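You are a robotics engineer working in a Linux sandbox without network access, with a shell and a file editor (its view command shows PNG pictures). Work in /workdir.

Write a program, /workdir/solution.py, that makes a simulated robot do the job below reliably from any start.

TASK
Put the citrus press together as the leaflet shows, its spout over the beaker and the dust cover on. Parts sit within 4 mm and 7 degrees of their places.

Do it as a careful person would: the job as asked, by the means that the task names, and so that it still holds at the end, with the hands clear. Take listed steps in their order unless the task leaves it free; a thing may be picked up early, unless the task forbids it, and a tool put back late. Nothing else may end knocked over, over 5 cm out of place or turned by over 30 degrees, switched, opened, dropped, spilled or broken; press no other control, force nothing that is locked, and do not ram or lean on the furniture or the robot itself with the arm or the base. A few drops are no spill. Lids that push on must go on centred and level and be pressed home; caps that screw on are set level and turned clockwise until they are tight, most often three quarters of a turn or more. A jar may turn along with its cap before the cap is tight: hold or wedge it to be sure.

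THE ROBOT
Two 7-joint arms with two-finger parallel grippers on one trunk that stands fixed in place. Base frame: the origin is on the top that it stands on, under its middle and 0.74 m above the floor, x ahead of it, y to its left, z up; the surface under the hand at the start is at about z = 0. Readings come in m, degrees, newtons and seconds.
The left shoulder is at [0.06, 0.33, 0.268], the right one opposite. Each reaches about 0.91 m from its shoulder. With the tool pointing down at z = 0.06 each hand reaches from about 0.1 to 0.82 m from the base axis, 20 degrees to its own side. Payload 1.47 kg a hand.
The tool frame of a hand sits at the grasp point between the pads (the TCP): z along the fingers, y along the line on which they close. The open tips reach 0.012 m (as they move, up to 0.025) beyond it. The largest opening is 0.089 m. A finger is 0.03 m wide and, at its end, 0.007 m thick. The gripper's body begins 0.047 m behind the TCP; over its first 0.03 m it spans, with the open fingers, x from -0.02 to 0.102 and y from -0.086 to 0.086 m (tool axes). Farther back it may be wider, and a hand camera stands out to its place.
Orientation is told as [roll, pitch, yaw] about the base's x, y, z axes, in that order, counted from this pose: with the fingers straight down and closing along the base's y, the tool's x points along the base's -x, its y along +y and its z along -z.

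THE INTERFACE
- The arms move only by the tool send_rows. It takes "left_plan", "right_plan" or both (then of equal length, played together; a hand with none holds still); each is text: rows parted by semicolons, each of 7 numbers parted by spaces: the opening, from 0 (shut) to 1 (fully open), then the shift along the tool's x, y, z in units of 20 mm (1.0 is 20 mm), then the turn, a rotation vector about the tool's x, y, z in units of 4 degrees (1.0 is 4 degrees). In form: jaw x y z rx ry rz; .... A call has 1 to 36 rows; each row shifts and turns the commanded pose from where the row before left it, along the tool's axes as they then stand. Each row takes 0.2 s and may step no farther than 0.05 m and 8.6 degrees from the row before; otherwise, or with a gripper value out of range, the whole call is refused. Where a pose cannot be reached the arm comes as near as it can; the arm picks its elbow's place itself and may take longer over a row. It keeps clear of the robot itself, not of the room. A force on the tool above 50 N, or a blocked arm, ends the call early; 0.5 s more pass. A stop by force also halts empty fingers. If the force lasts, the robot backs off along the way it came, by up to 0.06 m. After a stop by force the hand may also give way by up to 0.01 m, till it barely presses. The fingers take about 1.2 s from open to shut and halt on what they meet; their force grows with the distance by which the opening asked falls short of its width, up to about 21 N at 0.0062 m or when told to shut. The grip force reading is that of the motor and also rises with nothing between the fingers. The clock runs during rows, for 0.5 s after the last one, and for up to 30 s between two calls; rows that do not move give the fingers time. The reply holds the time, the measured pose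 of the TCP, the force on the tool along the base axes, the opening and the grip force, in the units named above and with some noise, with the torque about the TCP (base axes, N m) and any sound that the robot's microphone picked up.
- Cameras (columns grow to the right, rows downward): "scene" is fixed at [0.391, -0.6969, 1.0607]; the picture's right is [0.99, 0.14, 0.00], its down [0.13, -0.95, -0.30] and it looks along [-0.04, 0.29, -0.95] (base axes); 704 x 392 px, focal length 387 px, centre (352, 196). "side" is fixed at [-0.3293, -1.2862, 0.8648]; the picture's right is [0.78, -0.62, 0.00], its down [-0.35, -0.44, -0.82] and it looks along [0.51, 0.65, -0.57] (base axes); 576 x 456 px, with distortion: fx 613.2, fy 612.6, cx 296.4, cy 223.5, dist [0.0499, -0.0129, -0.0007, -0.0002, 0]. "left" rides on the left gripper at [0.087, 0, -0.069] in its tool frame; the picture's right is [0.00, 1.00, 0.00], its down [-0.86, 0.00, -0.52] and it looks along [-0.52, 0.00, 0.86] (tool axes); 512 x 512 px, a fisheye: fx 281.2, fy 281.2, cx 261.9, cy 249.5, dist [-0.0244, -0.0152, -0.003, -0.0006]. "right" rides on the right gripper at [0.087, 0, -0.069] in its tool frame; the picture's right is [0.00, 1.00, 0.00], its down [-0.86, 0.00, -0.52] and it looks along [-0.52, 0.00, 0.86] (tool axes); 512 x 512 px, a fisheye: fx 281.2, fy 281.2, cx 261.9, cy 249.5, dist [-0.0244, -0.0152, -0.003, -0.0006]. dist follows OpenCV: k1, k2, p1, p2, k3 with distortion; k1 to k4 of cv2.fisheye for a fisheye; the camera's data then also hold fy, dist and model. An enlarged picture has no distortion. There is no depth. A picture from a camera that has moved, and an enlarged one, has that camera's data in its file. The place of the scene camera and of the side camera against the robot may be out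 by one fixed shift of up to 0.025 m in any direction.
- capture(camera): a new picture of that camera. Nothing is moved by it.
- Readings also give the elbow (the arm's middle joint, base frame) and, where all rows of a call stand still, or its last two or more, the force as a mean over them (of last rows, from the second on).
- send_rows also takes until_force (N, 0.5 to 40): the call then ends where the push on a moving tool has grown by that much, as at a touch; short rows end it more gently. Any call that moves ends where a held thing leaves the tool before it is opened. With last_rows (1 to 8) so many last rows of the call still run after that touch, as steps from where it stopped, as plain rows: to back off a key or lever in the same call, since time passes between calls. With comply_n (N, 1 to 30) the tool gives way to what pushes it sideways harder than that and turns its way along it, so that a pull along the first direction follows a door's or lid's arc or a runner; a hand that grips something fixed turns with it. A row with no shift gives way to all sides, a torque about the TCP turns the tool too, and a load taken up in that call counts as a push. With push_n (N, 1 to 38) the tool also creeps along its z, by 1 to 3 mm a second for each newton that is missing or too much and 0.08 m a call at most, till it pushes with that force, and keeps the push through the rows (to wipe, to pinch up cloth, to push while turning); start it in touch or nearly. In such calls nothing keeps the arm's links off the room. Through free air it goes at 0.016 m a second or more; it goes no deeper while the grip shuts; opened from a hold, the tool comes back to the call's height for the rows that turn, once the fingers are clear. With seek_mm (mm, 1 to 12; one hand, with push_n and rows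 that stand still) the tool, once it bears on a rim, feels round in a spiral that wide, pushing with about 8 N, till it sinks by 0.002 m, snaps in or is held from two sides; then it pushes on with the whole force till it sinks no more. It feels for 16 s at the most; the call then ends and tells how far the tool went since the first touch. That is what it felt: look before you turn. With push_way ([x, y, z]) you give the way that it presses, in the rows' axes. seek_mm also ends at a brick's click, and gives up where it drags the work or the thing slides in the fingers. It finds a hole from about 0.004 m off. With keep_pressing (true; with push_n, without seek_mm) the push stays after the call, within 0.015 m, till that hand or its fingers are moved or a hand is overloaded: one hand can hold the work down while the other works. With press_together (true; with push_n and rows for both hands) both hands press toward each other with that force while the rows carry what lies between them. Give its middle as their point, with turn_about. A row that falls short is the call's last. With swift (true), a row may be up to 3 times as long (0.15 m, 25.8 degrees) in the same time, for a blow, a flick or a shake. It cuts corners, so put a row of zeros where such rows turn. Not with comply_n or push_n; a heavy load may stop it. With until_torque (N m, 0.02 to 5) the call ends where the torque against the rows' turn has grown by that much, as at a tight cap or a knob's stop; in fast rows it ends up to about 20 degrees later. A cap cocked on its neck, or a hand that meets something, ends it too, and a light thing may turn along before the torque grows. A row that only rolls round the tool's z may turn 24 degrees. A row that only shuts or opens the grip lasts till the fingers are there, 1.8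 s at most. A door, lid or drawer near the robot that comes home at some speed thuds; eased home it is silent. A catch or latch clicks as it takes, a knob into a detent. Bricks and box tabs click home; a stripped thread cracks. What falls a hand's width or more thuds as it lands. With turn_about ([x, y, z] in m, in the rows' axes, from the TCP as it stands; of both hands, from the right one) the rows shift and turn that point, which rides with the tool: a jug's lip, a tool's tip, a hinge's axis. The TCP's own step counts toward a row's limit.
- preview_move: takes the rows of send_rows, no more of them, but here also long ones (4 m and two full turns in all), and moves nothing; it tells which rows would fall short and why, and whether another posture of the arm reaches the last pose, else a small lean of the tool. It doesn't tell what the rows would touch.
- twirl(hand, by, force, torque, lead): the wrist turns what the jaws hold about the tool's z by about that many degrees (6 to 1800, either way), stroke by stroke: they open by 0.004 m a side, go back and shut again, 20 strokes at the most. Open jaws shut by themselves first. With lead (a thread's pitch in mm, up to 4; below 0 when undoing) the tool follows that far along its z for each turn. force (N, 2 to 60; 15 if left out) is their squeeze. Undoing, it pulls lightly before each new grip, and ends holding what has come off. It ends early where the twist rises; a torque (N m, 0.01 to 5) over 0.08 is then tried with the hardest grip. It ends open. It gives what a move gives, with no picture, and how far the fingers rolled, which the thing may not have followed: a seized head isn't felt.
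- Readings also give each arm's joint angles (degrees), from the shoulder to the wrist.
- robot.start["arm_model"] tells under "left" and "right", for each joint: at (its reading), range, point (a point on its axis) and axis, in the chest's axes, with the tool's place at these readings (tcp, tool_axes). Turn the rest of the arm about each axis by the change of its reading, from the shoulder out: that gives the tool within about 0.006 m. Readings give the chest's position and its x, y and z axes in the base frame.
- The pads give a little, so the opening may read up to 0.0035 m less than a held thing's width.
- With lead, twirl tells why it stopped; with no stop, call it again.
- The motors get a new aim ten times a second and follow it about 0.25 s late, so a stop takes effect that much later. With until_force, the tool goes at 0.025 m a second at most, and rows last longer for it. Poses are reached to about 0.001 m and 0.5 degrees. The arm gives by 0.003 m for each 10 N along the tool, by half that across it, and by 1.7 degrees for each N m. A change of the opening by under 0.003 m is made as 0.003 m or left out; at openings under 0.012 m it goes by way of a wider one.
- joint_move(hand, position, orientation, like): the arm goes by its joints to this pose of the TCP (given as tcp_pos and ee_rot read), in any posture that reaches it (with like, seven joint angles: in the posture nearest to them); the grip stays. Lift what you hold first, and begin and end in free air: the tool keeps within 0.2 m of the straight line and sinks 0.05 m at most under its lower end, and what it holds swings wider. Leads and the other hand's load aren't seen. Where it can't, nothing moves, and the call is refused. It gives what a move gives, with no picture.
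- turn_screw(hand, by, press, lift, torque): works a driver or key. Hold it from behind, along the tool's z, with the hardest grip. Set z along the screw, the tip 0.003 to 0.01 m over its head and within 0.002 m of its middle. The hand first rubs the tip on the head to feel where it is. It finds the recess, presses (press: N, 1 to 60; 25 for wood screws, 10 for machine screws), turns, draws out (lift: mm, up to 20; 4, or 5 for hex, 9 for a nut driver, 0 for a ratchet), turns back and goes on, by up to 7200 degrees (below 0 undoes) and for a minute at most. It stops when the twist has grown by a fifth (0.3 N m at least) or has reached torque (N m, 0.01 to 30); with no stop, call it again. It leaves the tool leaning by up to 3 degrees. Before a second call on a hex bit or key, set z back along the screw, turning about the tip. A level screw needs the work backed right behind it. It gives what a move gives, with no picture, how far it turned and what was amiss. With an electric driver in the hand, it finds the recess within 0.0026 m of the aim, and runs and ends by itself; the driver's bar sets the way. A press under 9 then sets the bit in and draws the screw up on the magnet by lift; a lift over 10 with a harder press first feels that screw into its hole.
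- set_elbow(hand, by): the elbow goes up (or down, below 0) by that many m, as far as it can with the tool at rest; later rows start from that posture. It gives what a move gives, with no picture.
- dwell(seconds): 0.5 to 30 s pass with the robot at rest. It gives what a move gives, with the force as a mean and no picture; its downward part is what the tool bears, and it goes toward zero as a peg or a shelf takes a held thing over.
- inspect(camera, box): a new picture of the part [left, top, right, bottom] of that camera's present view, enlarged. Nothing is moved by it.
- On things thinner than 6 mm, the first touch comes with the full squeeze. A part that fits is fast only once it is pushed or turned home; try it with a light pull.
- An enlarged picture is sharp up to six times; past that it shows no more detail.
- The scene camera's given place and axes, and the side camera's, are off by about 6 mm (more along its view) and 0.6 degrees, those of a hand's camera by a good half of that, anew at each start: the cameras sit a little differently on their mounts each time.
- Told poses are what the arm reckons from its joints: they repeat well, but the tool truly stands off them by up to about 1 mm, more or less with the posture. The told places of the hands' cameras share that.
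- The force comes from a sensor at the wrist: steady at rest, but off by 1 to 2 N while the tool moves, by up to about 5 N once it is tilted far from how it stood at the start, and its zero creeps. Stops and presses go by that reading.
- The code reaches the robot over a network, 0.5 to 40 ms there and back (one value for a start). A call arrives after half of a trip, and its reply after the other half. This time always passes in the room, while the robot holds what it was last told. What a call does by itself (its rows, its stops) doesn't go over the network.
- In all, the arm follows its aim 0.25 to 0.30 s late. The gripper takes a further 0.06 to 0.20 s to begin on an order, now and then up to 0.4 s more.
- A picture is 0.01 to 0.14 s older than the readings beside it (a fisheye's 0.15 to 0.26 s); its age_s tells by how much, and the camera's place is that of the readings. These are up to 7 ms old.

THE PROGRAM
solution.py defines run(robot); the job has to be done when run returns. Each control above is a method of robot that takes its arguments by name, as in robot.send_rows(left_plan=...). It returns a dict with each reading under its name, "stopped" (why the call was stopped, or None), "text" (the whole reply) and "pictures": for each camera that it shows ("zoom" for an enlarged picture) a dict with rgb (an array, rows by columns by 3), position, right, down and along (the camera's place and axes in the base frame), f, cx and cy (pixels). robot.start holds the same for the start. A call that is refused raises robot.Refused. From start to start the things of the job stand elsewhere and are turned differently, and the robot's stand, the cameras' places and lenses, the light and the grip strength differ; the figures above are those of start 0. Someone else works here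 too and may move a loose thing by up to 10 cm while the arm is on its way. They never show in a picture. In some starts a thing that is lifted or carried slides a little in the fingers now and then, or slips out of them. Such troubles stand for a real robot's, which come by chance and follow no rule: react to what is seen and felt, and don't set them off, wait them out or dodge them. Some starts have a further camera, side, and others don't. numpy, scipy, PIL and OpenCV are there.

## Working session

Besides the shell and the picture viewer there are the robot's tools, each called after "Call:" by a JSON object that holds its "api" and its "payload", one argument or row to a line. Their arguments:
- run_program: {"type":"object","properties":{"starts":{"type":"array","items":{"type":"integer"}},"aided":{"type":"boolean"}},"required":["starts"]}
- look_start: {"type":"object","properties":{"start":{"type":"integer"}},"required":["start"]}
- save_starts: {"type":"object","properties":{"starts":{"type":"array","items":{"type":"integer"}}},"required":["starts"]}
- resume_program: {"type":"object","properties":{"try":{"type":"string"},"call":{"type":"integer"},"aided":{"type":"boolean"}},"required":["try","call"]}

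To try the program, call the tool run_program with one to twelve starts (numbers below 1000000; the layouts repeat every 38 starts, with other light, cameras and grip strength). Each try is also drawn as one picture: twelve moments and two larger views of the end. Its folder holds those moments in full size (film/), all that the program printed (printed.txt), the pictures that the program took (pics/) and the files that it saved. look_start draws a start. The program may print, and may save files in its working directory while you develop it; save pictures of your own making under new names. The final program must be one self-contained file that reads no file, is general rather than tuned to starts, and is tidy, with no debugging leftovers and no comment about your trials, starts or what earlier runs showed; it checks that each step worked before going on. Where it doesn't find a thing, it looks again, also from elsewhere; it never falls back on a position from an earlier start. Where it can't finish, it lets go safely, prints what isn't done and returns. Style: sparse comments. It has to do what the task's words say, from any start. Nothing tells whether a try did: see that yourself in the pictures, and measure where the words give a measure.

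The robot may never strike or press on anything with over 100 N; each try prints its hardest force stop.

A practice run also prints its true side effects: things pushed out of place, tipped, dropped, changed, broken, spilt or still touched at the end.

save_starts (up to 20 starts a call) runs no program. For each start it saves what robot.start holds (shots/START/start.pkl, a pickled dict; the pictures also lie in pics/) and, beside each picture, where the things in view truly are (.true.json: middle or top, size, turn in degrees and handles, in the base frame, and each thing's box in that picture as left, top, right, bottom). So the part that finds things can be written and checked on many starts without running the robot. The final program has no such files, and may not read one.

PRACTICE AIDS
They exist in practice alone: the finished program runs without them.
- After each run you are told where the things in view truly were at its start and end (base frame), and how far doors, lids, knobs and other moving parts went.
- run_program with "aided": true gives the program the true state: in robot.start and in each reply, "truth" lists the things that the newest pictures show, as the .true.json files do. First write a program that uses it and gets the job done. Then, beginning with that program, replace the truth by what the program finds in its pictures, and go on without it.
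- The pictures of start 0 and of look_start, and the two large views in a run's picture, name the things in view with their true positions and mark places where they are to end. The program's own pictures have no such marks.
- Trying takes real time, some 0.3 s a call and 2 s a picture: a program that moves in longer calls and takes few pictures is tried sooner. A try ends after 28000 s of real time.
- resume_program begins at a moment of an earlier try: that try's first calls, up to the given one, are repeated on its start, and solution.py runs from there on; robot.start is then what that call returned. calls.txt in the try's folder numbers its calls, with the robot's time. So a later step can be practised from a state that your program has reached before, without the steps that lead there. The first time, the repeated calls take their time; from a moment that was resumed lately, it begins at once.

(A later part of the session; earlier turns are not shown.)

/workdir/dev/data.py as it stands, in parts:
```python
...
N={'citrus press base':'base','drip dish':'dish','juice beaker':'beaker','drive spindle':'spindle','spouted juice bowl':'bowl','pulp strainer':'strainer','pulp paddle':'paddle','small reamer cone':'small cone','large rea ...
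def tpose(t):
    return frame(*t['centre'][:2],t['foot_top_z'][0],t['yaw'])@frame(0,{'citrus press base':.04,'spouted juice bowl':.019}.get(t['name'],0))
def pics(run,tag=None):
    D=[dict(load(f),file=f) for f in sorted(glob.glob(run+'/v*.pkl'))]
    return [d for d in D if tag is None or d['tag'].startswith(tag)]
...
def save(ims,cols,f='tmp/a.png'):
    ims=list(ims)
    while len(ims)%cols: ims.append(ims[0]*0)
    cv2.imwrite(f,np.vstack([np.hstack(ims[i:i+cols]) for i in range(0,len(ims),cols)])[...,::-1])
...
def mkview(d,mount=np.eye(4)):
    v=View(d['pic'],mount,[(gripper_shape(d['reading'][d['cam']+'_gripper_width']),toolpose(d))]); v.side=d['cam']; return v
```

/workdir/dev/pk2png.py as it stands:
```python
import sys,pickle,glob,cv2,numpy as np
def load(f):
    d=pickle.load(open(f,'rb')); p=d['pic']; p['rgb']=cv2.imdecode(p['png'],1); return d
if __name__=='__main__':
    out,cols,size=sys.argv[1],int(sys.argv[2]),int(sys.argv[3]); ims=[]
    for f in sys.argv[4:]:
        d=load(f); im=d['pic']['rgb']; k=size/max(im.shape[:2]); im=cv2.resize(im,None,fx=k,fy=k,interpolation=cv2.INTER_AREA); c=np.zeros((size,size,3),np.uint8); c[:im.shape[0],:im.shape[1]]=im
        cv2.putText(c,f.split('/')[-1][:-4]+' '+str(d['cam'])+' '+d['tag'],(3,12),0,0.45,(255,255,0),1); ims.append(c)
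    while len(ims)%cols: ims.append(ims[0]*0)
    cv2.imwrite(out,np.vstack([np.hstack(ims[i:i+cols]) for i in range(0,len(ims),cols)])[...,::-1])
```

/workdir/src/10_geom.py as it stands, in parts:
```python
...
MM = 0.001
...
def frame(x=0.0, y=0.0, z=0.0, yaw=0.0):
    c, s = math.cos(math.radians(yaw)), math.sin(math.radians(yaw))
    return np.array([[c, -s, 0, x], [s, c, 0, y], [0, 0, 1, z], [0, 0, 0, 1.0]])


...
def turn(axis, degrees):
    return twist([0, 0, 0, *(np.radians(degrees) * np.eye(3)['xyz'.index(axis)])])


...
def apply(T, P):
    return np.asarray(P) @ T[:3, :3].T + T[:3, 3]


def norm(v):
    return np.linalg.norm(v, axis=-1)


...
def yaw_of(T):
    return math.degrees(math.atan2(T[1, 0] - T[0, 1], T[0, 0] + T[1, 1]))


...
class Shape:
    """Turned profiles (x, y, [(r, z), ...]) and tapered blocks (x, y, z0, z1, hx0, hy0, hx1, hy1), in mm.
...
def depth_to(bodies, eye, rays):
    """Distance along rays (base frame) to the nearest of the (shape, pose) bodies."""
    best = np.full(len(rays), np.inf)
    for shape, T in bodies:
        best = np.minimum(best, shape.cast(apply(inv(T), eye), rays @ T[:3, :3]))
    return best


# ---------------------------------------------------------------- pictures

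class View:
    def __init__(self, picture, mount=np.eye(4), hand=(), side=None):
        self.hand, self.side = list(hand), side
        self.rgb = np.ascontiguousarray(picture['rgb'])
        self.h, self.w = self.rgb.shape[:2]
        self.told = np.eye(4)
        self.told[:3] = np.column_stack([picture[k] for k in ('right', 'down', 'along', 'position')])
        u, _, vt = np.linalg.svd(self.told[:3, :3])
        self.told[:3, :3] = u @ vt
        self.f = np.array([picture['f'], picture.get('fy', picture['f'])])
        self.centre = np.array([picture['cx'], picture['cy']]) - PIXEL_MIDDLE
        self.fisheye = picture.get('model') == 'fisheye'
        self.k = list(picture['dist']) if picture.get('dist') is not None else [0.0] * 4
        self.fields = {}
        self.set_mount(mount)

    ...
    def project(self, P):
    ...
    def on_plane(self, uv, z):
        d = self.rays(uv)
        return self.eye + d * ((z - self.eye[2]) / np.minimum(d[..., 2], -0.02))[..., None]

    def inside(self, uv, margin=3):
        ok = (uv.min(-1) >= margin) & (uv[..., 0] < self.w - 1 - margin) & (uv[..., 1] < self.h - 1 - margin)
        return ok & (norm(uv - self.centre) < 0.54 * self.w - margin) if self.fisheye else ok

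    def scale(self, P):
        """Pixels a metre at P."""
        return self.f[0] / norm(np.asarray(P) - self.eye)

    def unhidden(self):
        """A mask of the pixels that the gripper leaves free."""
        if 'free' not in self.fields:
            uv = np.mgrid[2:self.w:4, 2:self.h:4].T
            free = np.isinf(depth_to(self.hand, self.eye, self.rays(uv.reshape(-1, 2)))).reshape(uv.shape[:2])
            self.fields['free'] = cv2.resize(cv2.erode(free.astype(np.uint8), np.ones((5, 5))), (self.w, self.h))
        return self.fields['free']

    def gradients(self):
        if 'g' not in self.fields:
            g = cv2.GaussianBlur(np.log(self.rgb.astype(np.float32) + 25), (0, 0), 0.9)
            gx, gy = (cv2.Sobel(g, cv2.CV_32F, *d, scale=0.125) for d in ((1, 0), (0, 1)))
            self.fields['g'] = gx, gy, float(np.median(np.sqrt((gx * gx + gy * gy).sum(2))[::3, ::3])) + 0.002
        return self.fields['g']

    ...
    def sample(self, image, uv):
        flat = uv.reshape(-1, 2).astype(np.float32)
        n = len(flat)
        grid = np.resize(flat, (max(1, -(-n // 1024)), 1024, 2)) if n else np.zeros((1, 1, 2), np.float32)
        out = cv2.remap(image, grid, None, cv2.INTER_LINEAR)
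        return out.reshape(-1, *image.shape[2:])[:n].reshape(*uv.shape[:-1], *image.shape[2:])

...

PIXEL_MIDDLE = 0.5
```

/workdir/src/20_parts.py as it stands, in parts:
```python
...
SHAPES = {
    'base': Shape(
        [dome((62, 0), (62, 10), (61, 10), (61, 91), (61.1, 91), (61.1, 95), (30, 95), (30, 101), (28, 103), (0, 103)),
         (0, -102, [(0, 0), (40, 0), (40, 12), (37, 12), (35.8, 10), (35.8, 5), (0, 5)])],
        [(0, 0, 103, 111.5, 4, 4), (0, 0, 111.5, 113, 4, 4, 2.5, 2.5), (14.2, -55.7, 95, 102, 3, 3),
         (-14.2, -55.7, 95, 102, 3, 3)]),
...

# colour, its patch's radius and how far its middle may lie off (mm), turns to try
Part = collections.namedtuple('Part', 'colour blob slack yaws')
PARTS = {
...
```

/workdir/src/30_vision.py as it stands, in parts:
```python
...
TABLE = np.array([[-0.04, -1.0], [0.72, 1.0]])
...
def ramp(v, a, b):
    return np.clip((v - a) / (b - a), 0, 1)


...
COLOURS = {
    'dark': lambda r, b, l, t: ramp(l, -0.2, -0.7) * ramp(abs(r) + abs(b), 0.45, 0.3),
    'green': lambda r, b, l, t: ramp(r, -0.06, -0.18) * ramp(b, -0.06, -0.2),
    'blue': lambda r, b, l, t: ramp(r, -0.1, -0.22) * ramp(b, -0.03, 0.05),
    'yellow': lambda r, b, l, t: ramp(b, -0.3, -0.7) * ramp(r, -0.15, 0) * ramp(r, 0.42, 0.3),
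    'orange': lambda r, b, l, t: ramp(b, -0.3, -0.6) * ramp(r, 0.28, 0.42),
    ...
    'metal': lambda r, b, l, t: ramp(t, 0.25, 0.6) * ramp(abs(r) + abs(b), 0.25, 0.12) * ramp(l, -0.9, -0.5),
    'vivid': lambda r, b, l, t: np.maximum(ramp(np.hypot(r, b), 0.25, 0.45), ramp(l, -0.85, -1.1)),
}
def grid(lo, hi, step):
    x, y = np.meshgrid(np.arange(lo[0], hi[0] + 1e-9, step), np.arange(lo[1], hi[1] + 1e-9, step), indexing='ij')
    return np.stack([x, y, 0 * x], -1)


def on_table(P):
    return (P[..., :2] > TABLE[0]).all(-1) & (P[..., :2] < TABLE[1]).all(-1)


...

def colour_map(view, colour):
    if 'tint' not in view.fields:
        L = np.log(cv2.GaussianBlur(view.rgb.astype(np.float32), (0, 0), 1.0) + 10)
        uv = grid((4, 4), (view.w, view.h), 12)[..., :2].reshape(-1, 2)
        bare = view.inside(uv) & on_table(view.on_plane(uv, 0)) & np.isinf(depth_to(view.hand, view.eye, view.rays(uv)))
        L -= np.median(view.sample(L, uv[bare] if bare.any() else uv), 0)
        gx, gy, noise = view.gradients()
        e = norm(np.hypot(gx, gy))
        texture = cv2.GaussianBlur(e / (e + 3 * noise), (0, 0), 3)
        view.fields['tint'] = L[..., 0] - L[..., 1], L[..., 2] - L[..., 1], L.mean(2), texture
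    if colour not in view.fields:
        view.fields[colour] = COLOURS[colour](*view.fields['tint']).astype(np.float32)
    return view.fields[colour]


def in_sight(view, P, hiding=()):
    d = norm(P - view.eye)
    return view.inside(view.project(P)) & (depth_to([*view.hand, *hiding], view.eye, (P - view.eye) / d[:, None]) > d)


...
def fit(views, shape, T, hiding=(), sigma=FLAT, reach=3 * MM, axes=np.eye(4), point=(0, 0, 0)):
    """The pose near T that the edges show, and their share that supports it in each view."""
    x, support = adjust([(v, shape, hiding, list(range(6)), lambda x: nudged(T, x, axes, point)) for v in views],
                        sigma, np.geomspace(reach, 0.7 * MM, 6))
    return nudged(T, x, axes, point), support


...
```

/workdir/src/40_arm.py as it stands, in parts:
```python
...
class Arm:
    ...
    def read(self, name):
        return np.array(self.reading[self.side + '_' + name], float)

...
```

View /workdir/tmp/a.png

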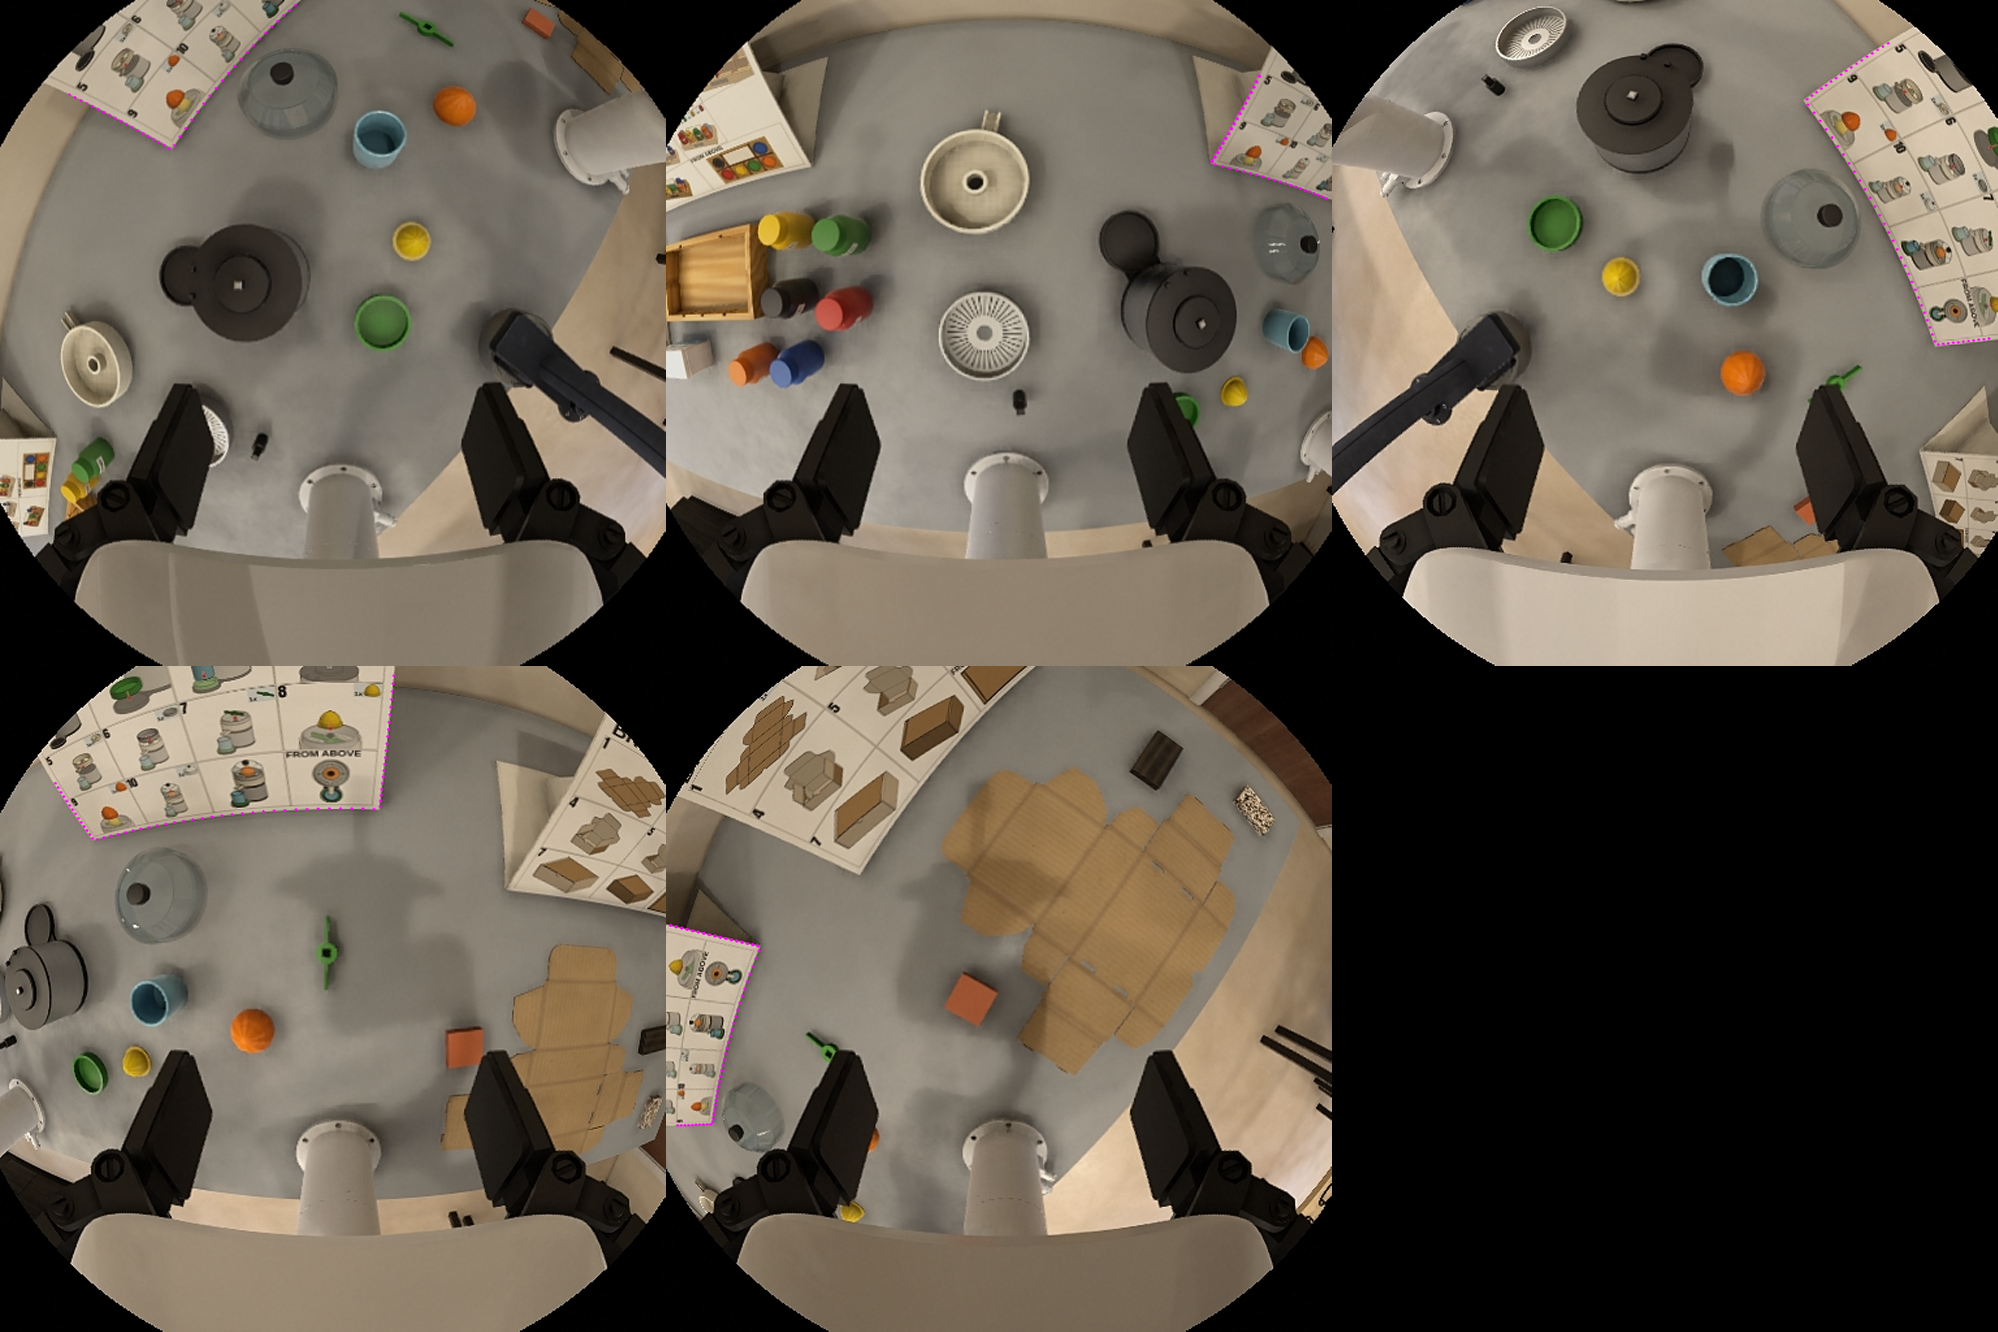

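```bash
cd /workdir && cat >> src/30_vision.py <<'E'


def find_easels(views):
    """Where the leaflets stand: the middle of each one's foot, its y pointing up the slope."""
    step = 4 * MM
    G = grid((0.3, -1.2), (0.7, 1.2), step)
    foot = np.zeros(G.shape[:2], np.float32)
    for view in views:
        light = tint(view)[2]
        paper, table = view.project(G + (0.003, 0, 0.006)), view.project(G - (0.009, 0, 0))
        rise = ramp(view.sample(light, paper) - view.sample(light, table), 0.05, 0.25)
        foot = np.maximum(foot, rise * view.inside(paper) * view.sample(view.unhidden(), paper))
    lines, half = [], round(0.21 / step)
    for yaw in range(-12, 13):
        kernel = np.zeros((31, 2 * half + 1), np.float32)
        j = np.arange(-half, half + 1)
        kernel[15 - np.round(j * math.tan(math.radians(yaw))).astype(int), j + half] = 1 / len(j)
        lines.append(cv2.filter2D(foot.astype(np.float32), -1, kernel, borderType=cv2.BORDER_CONSTANT))
    lines, easels = np.array(lines), []
    while lines.max() > 0.5:
        k, i, j = np.unravel_index(lines.argmax(), lines.shape)
        lines[:, :, max(0, j - 2 * half + 5):j + 2 * half - 5] = 0
        T = frame(*G[i, j], k - 12 - 90) @ turn('x', -30)
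        easels.append(fit(views, LEAFLET, T, reach=15 * MM)[0] @ turn('x', 30))
    return easels


def find_clutter(views, bodies):
    """Spots where something that is none of the given bodies stands up from the table."""
    G = (grid(*TABLE, 0.01) + (0, 0, 0.05)).reshape(-1, 3)
    looks, marks = np.zeros(len(G)), np.zeros(len(G))
    for view in views:
        uv, rays = view.project(G), (G - view.eye) / norm(G - view.eye)[:, None]
        known = cv2.dilate(covered(view, bodies), np.ones((9, 9)))
        seen = view.inside(uv) & (view.sample(view.unhidden(), uv) > 0) & (view.sample(known, uv) == 0) & (rays[:, 2] < -0.6)
        looks += seen
        marks += seen * (view.sample(cv2.dilate(colour_map(view, 'vivid'), np.ones((3, 3))), uv) > 0.5)
    return G[(marks >= 2) & (marks > 0.7 * looks), :2]
E
python - <<'E'
s=open('/workdir/src/30_vision.py').read()
a=s.index('def colour_map'); b=s.index('def in_sight')
s=s[:a]+'''def tint(view):
    if 'tint' not in view.fields:
        L = np.log(cv2.GaussianBlur(view.rgb.astype(np.float32), (0, 0), 1.0) + 10)
        uv = grid((4, 4), (view.w, view.h), 12)[..., :2].reshape(-1, 2)
        bare = view.inside(uv) & on_table(view.on_plane(uv, 0)) & (view.sample(view.unhidden(), uv) > 0)
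        L -= np.median(view.sample(L, uv[bare] if bare.any() else uv), 0)
        gx, gy, noise = view.gradients()
        e = norm(np.hypot(gx, gy))
        texture = cv2.GaussianBlur(e / (e + 3 * noise), (0, 0), 3)
        view.fields['tint'] = L[..., 0] - L[..., 1], L[..., 2] - L[..., 1], L.mean(2), texture
    return view.fields['tint']


def colour_map(view, colour):
    if colour not in view.fields:
        view.fields[colour] = COLOURS[colour](*tint(view)).astype(np.float32)
    return view.fields[colour]


'''+s[b:]
open('/workdir/src/30_vision.py','w').write(s)
s=open('/workdir/src/10_geom.py').read()
a=s.index("            uv = np.mgrid[2:self.w:4"); b=s.index("        return self.fields['free']")
s=s[:a]+"            self.fields['free'] = 1 - cv2.dilate(covered(self, self.hand), np.ones((9, 9)))\n"+s[b:]
s=s.replace('''# ---------------------------------------------------------------- pictures
''','''def covered(view, bodies):
    """A mask of the pixels that the bodies take up."""
    uv = np.mgrid[2:view.w:4, 2:view.h:4].T
    hit = np.isfinite(depth_to(bodies, view.eye, view.rays(uv.reshape(-1, 2)))).reshape(uv.shape[:2])
    return cv2.resize(hit.astype(np.uint8), (view.w, view.h))


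# ---------------------------------------------------------------- pictures
''')
s=s.replace("- PIXEL_MIDDLE","- 0.5").replace("\n\nPIXEL_MIDDLE = 0.5\n","")
open('/workdir/src/10_geom.py','w').write(s)
s=open('/workdir/src/20_parts.py').read()
s=s.replace("\n# colour, its","LEAFLET = Shape(blocks=[(0, 0, 0, 297, 210, 1)], step=10)\n\n# colour, its")
open('/workdir/src/20_parts.py','w').write(s)
E
cat > tmp/t.py <<'E'
exec(open('dev/data.py').read())
ims=[]
for run in sys.argv[1:]:
    D=pics(run,'survey')[:6]; tr=D[-1]['truth']; V=[mkview(d) for d in D]; t0=time.time()
    E=find_easels(V); B=[(SHAPES[N[n]],tpose(t)) for n,t in tr.items() if n in N]
    C=find_clutter(V,B+[(LEAFLET,e@turn('x',-30)) for e in E]); t=tr.get('leaflet')
    print(run[-2:],round(time.time()-t0,1),[(e[:2,3].round(3).tolist(),round(yaw_of(e))) for e in E],t and (apply(frame(*t['centre'],t['yaw']),[0,-.094,0])[:2],t['yaw']),len(C))
    im=np.full((260,620,3),255,np.uint8); px=lambda p:(int(310-p[1]*300),int(240-p[0]*300))
    for n,t in tr.items():
        if n in N or n.endswith('pot'): cv2.circle(im,px(tpose(t)[:2,3]),int(t['size'][0]*150),(0,150,0) if n in N else (0,0,255),1)
    for c in C: cv2.circle(im,px(c),1,(255,0,0),-1)
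    for e in E: cv2.line(im,px(apply(e,[.21,0,0])),px(apply(e,[-.21,0,0])),(0,0,0),2)
    cv2.rectangle(im,(0,0),(619,259),(0,0,0)); ims.append(im)
save(ims,3)
E
python tmp/t.py runs/008* runs/007*
```

```text
38 0.7 [([0.534, 0.411], -90), ([0.529, -0.606], -90), ([0.489, 0.005], -83)] None 480
39 0.7 [([0.438, -0.76], -90), ([0.544, -0.149], -91), ([0.464, 0.73], -89), ([0.49, 0.245], -82)] (array([ 0.546, -0.148]), -90.0) 346
40 0.7 [([0.539, 0.715], -90), ([0.53, -0.326], -90), ([0.383, 0.325], -90), ([0.45, -0.862], -90)] (array([ 0.527, -0.325]), -90.0) 445
41 0.7 [([0.527, -0.223], -94), ([0.532, 0.71], -90), ([0.489, 0.297], -85), ([0.441, -0.854], -90)] (array([ 0.528, -0.221]), -94.0) 461
42 0.7 [([0.524, -0.283], -92), ([0.526, 0.716], -90), ([0.488, 0.107], -84), ([0.442, -0.851], -91)] (array([ 0.523, -0.282]), -91.0) 444
43 0.7 [([0.534, -0.169], -90), ([0.441, -0.756], -90), ([0.465, 0.729], -90), ([0.375, 0.228], -80)] (array([ 0.54, -0.17]), -90.0) 328
44 0.7 [([0.525, 0.713], -91), ([0.536, -0.282], -87), ([0.446, -0.837], -90), ([0.346, 0.317], -100)] (array([ 0.536, -0.331]), -87.0) 367
45 0.7 [([0.53, 0.713], -89), ([0.538, -0.258], -87), ([0.449, -0.862], -90), ([0.408, 0.225], -79)] (array([ 0.533, -0.257]), -87.0) 415
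46 0.7 [([0.538, -0.307], -92), ([0.53, 0.716], -90), ([0.44, -0.856], -90), ([0.491, 0.319], -82)] (array([ 0.542, -0.31 ]), -91.0) 416
47 0.7 [([0.527, 0.713], -90), ([0.535, -0.293], -88), ([0.507, 0.107], -80), ([0.446, -0.849], -90)] (array([ 0.539, -0.297]), -88.0) 450
t0 0.6 [([0.535, -0.584], -90), ([0.541, 0.411], -92), ([0.403, -0.16], -98)] (array([ 0.532, -0.607]), -90.0) 398
t5 0.6 [([0.541, -0.169], -90), ([0.446, -0.761], -89), ([0.532, 0.758], -90), ([0.382, 0.227], -80)] (array([ 0.54, -0.17]), -90.0) 40
```

View /workdir/tmp/a.png

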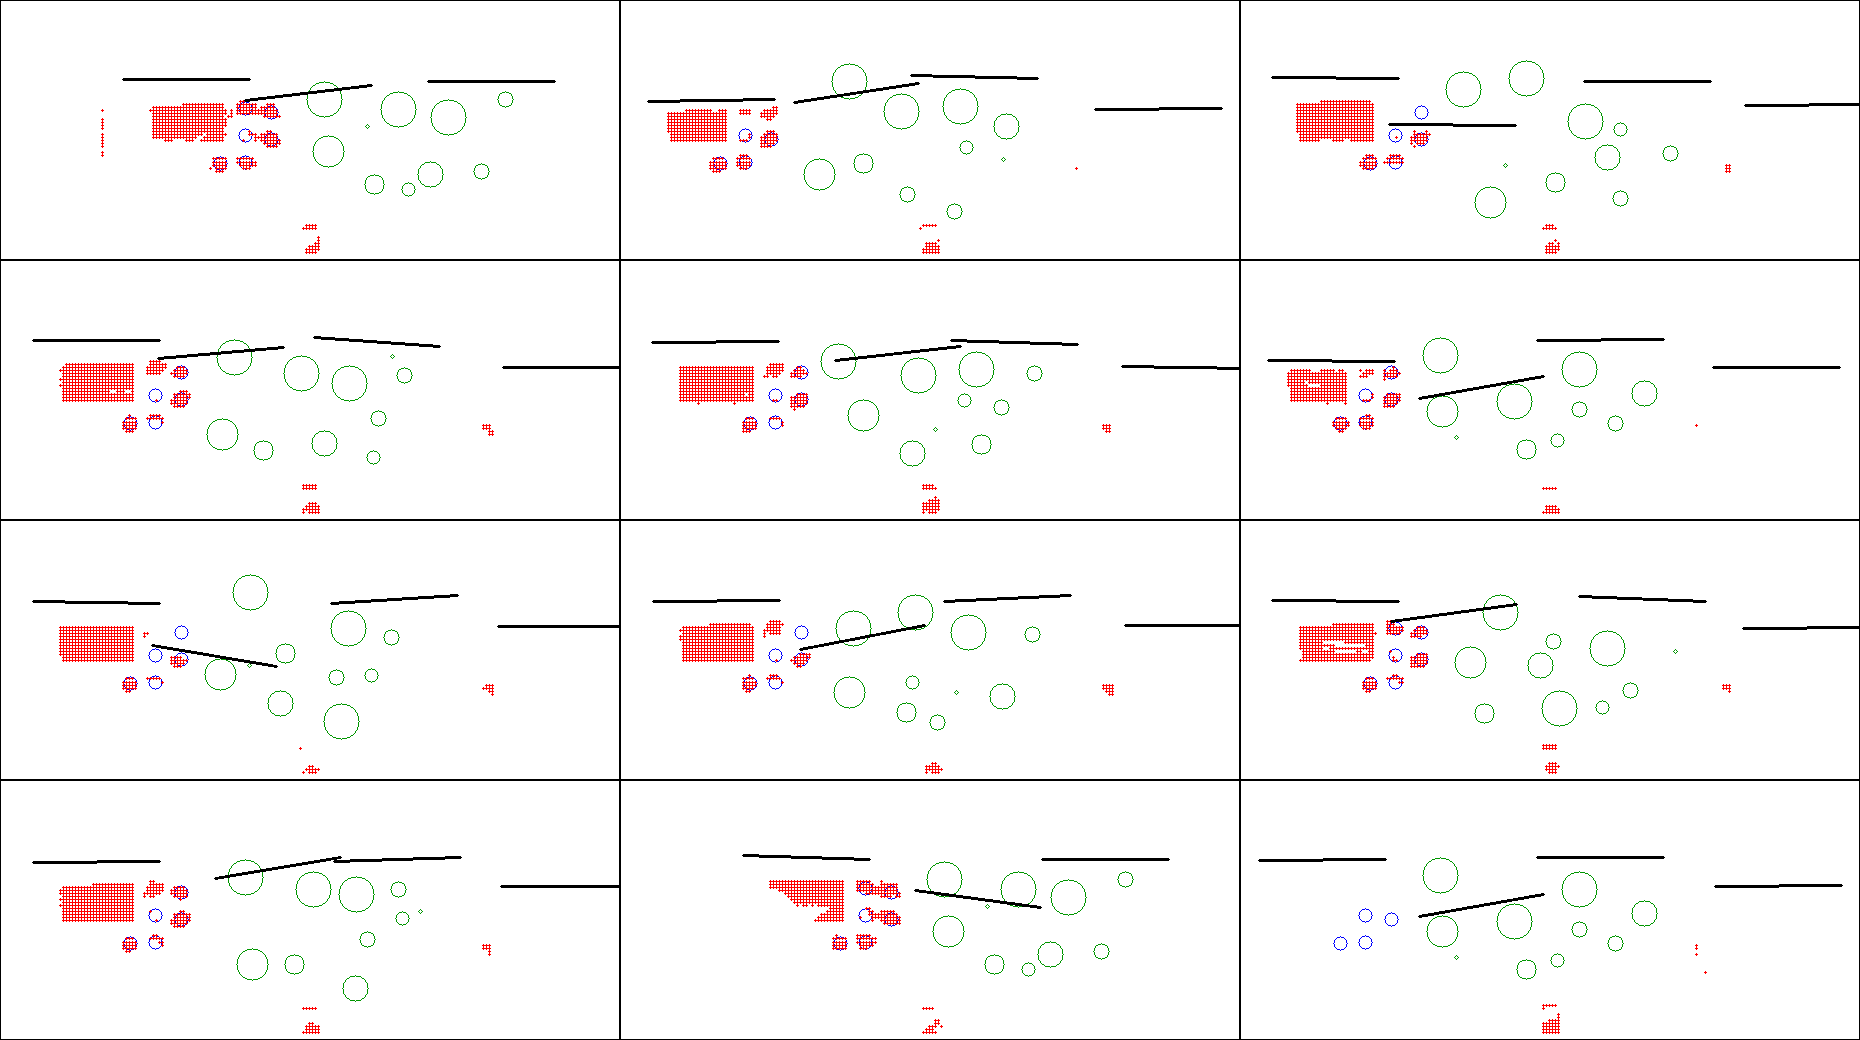

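```bash
cd /workdir && python - <<'E'
s=open('/workdir/src/30_vision.py').read()
a=s.index('def find_easels')
s=s[:a]+'''def bare_in(view, P, bodies):
    """Which points the view shows with neither the gripper nor the bodies there or close by."""
    uv, free = view.project(P), view.unhidden() * (1 - cv2.dilate(covered(view, bodies), np.ones((7, 7))))
    return view.inside(uv) & (view.sample(free, uv) > 0)


def find_easels(views, bodies):
    """Where the leaflets stand: the middle of each one's foot, its y pointing to the back."""
    step = 4 * MM
    G = grid((0.3, -1.2), (0.7, 1.2), step)
    rise, looks = np.zeros(G.shape[:2]), np.zeros(G.shape[:2])
    for view in views:
        paper, table = (view.sample(tint(view)[2], view.project(G + d)) for d in ((0.003, 0, 0.006), (-0.009, 0, 0)))
        weight = bare_in(view, G, bodies) * view.scale(G) ** 4
        rise, looks = rise + weight * ramp(paper - table, 0.05, 0.2), looks + weight
    foot = np.where(looks > 0, rise / (looks + 1e-9), 0.3)
    j, lines, easels = np.arange(105), [], []
    for yaw in range(-12, 13):
        kernel = np.zeros((31, len(j)))
        kernel[15 - np.round((j - 52) * math.tan(math.radians(yaw))).astype(int), j] = 1 / len(j)
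        lines.append(cv2.filter2D(foot, -1, kernel, borderType=cv2.BORDER_CONSTANT))
    lines = np.array(lines)
    while lines.max() > 0.55:
        k, i, j = np.unravel_index(lines.argmax(), lines.shape)
        lines[:, :, max(0, j - 100):j + 100] = 0
        T = frame(*G[i, j], k - 12 - 90) @ turn('x', -30)
        easels.append(fit(views, LEAFLET, T, bodies, reach=15 * MM)[0] @ turn('x', 30))
    return easels


def find_clutter(views, bodies):
    """Spots where something that is none of the given bodies stands up from the table."""
    G = (grid(*TABLE, 0.01) + (0, 0, 0.05)).reshape(-1, 3)
    looks, marks = np.zeros(len(G)), np.zeros(len(G))
    for view in views:
        seen = bare_in(view, G, bodies) & (norm(G - view.eye) < 1.7 * (view.eye[2] - 0.05))
        vivid = cv2.dilate(colour_map(view, 'vivid'), np.ones((5, 5)))
        looks, marks = looks + seen, marks + seen * (view.sample(vivid, view.project(G)) > 0.5)
    return G[(marks >= 2) & (marks > 0.6 * looks), :2]
'''
s=s.replace("ramp(l, -0.85, -1.1)","ramp(l, -0.7, -0.95)")
open('/workdir/src/30_vision.py','w').write(s)
s=open('/workdir/tmp/t.py').read()
s=s.replace("E=find_easels(V); B=[(SHAPES[N[n]],tpose(t)) for n,t in tr.items() if n in N]","B=[(SHAPES[N[n]],tpose(t)) for n,t in tr.items() if n in N]; E=find_easels(V,B)")
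open('/workdir/dev/t_easel.py','w').write(s)
E
python dev/t_easel.py runs/008* runs/007*
```

```text
38 0.8 [([0.53, -0.606], -90), ([0.535, 0.411], -90)] None 679
39 0.8 [([0.438, -0.76], -90), ([0.545, -0.149], -91), ([0.531, 0.816], -91)] (array([ 0.546, -0.148]), -90.0) 531
40 0.8 [([0.539, 0.724], -90), ([0.53, -0.326], -90), ([0.45, -0.862], -90)] (array([ 0.527, -0.325]), -90.0) 631
41 0.8 [([0.532, 0.71], -90), ([0.527, -0.223], -94), ([0.441, -0.862], -90)] (array([ 0.528, -0.221]), -94.0) 587
42 0.8 [([0.525, -0.281], -90), ([0.526, 0.717], -90), ([0.442, -0.863], -89)] (array([ 0.523, -0.282]), -91.0) 584
43 0.8 [([0.441, -0.757], -90), ([0.534, -0.169], -90), ([0.465, 0.745], -90)] (array([ 0.54, -0.17]), -90.0) 461
44 0.8 [([0.525, 0.713], -91), ([0.538, -0.322], -86), ([0.446, -0.862], -89)] (array([ 0.536, -0.331]), -87.0) 531
45 0.8 [([0.537, -0.254], -87), ([0.53, 0.713], -89), ([0.447, -0.865], -88)] (array([ 0.533, -0.257]), -87.0) 575
46 0.8 [([0.531, 0.717], -90), ([0.537, -0.308], -92), ([0.439, -0.857], -89)] (array([ 0.542, -0.31 ]), -91.0) 561
47 0.8 [([0.527, 0.713], -90), ([0.534, -0.293], -88), ([0.443, -0.857], -89)] (array([ 0.539, -0.297]), -88.0) 582
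t0 0.6 [([0.543, 0.422], -90), ([0.535, -0.603], -91)] (array([ 0.532, -0.607]), -90.0) 536
t5 0.6 [([0.541, -0.169], -90), ([0.446, -0.761], -89), ([0.532, 0.813], -90)] (array([ 0.54, -0.17]), -90.0) 87
```

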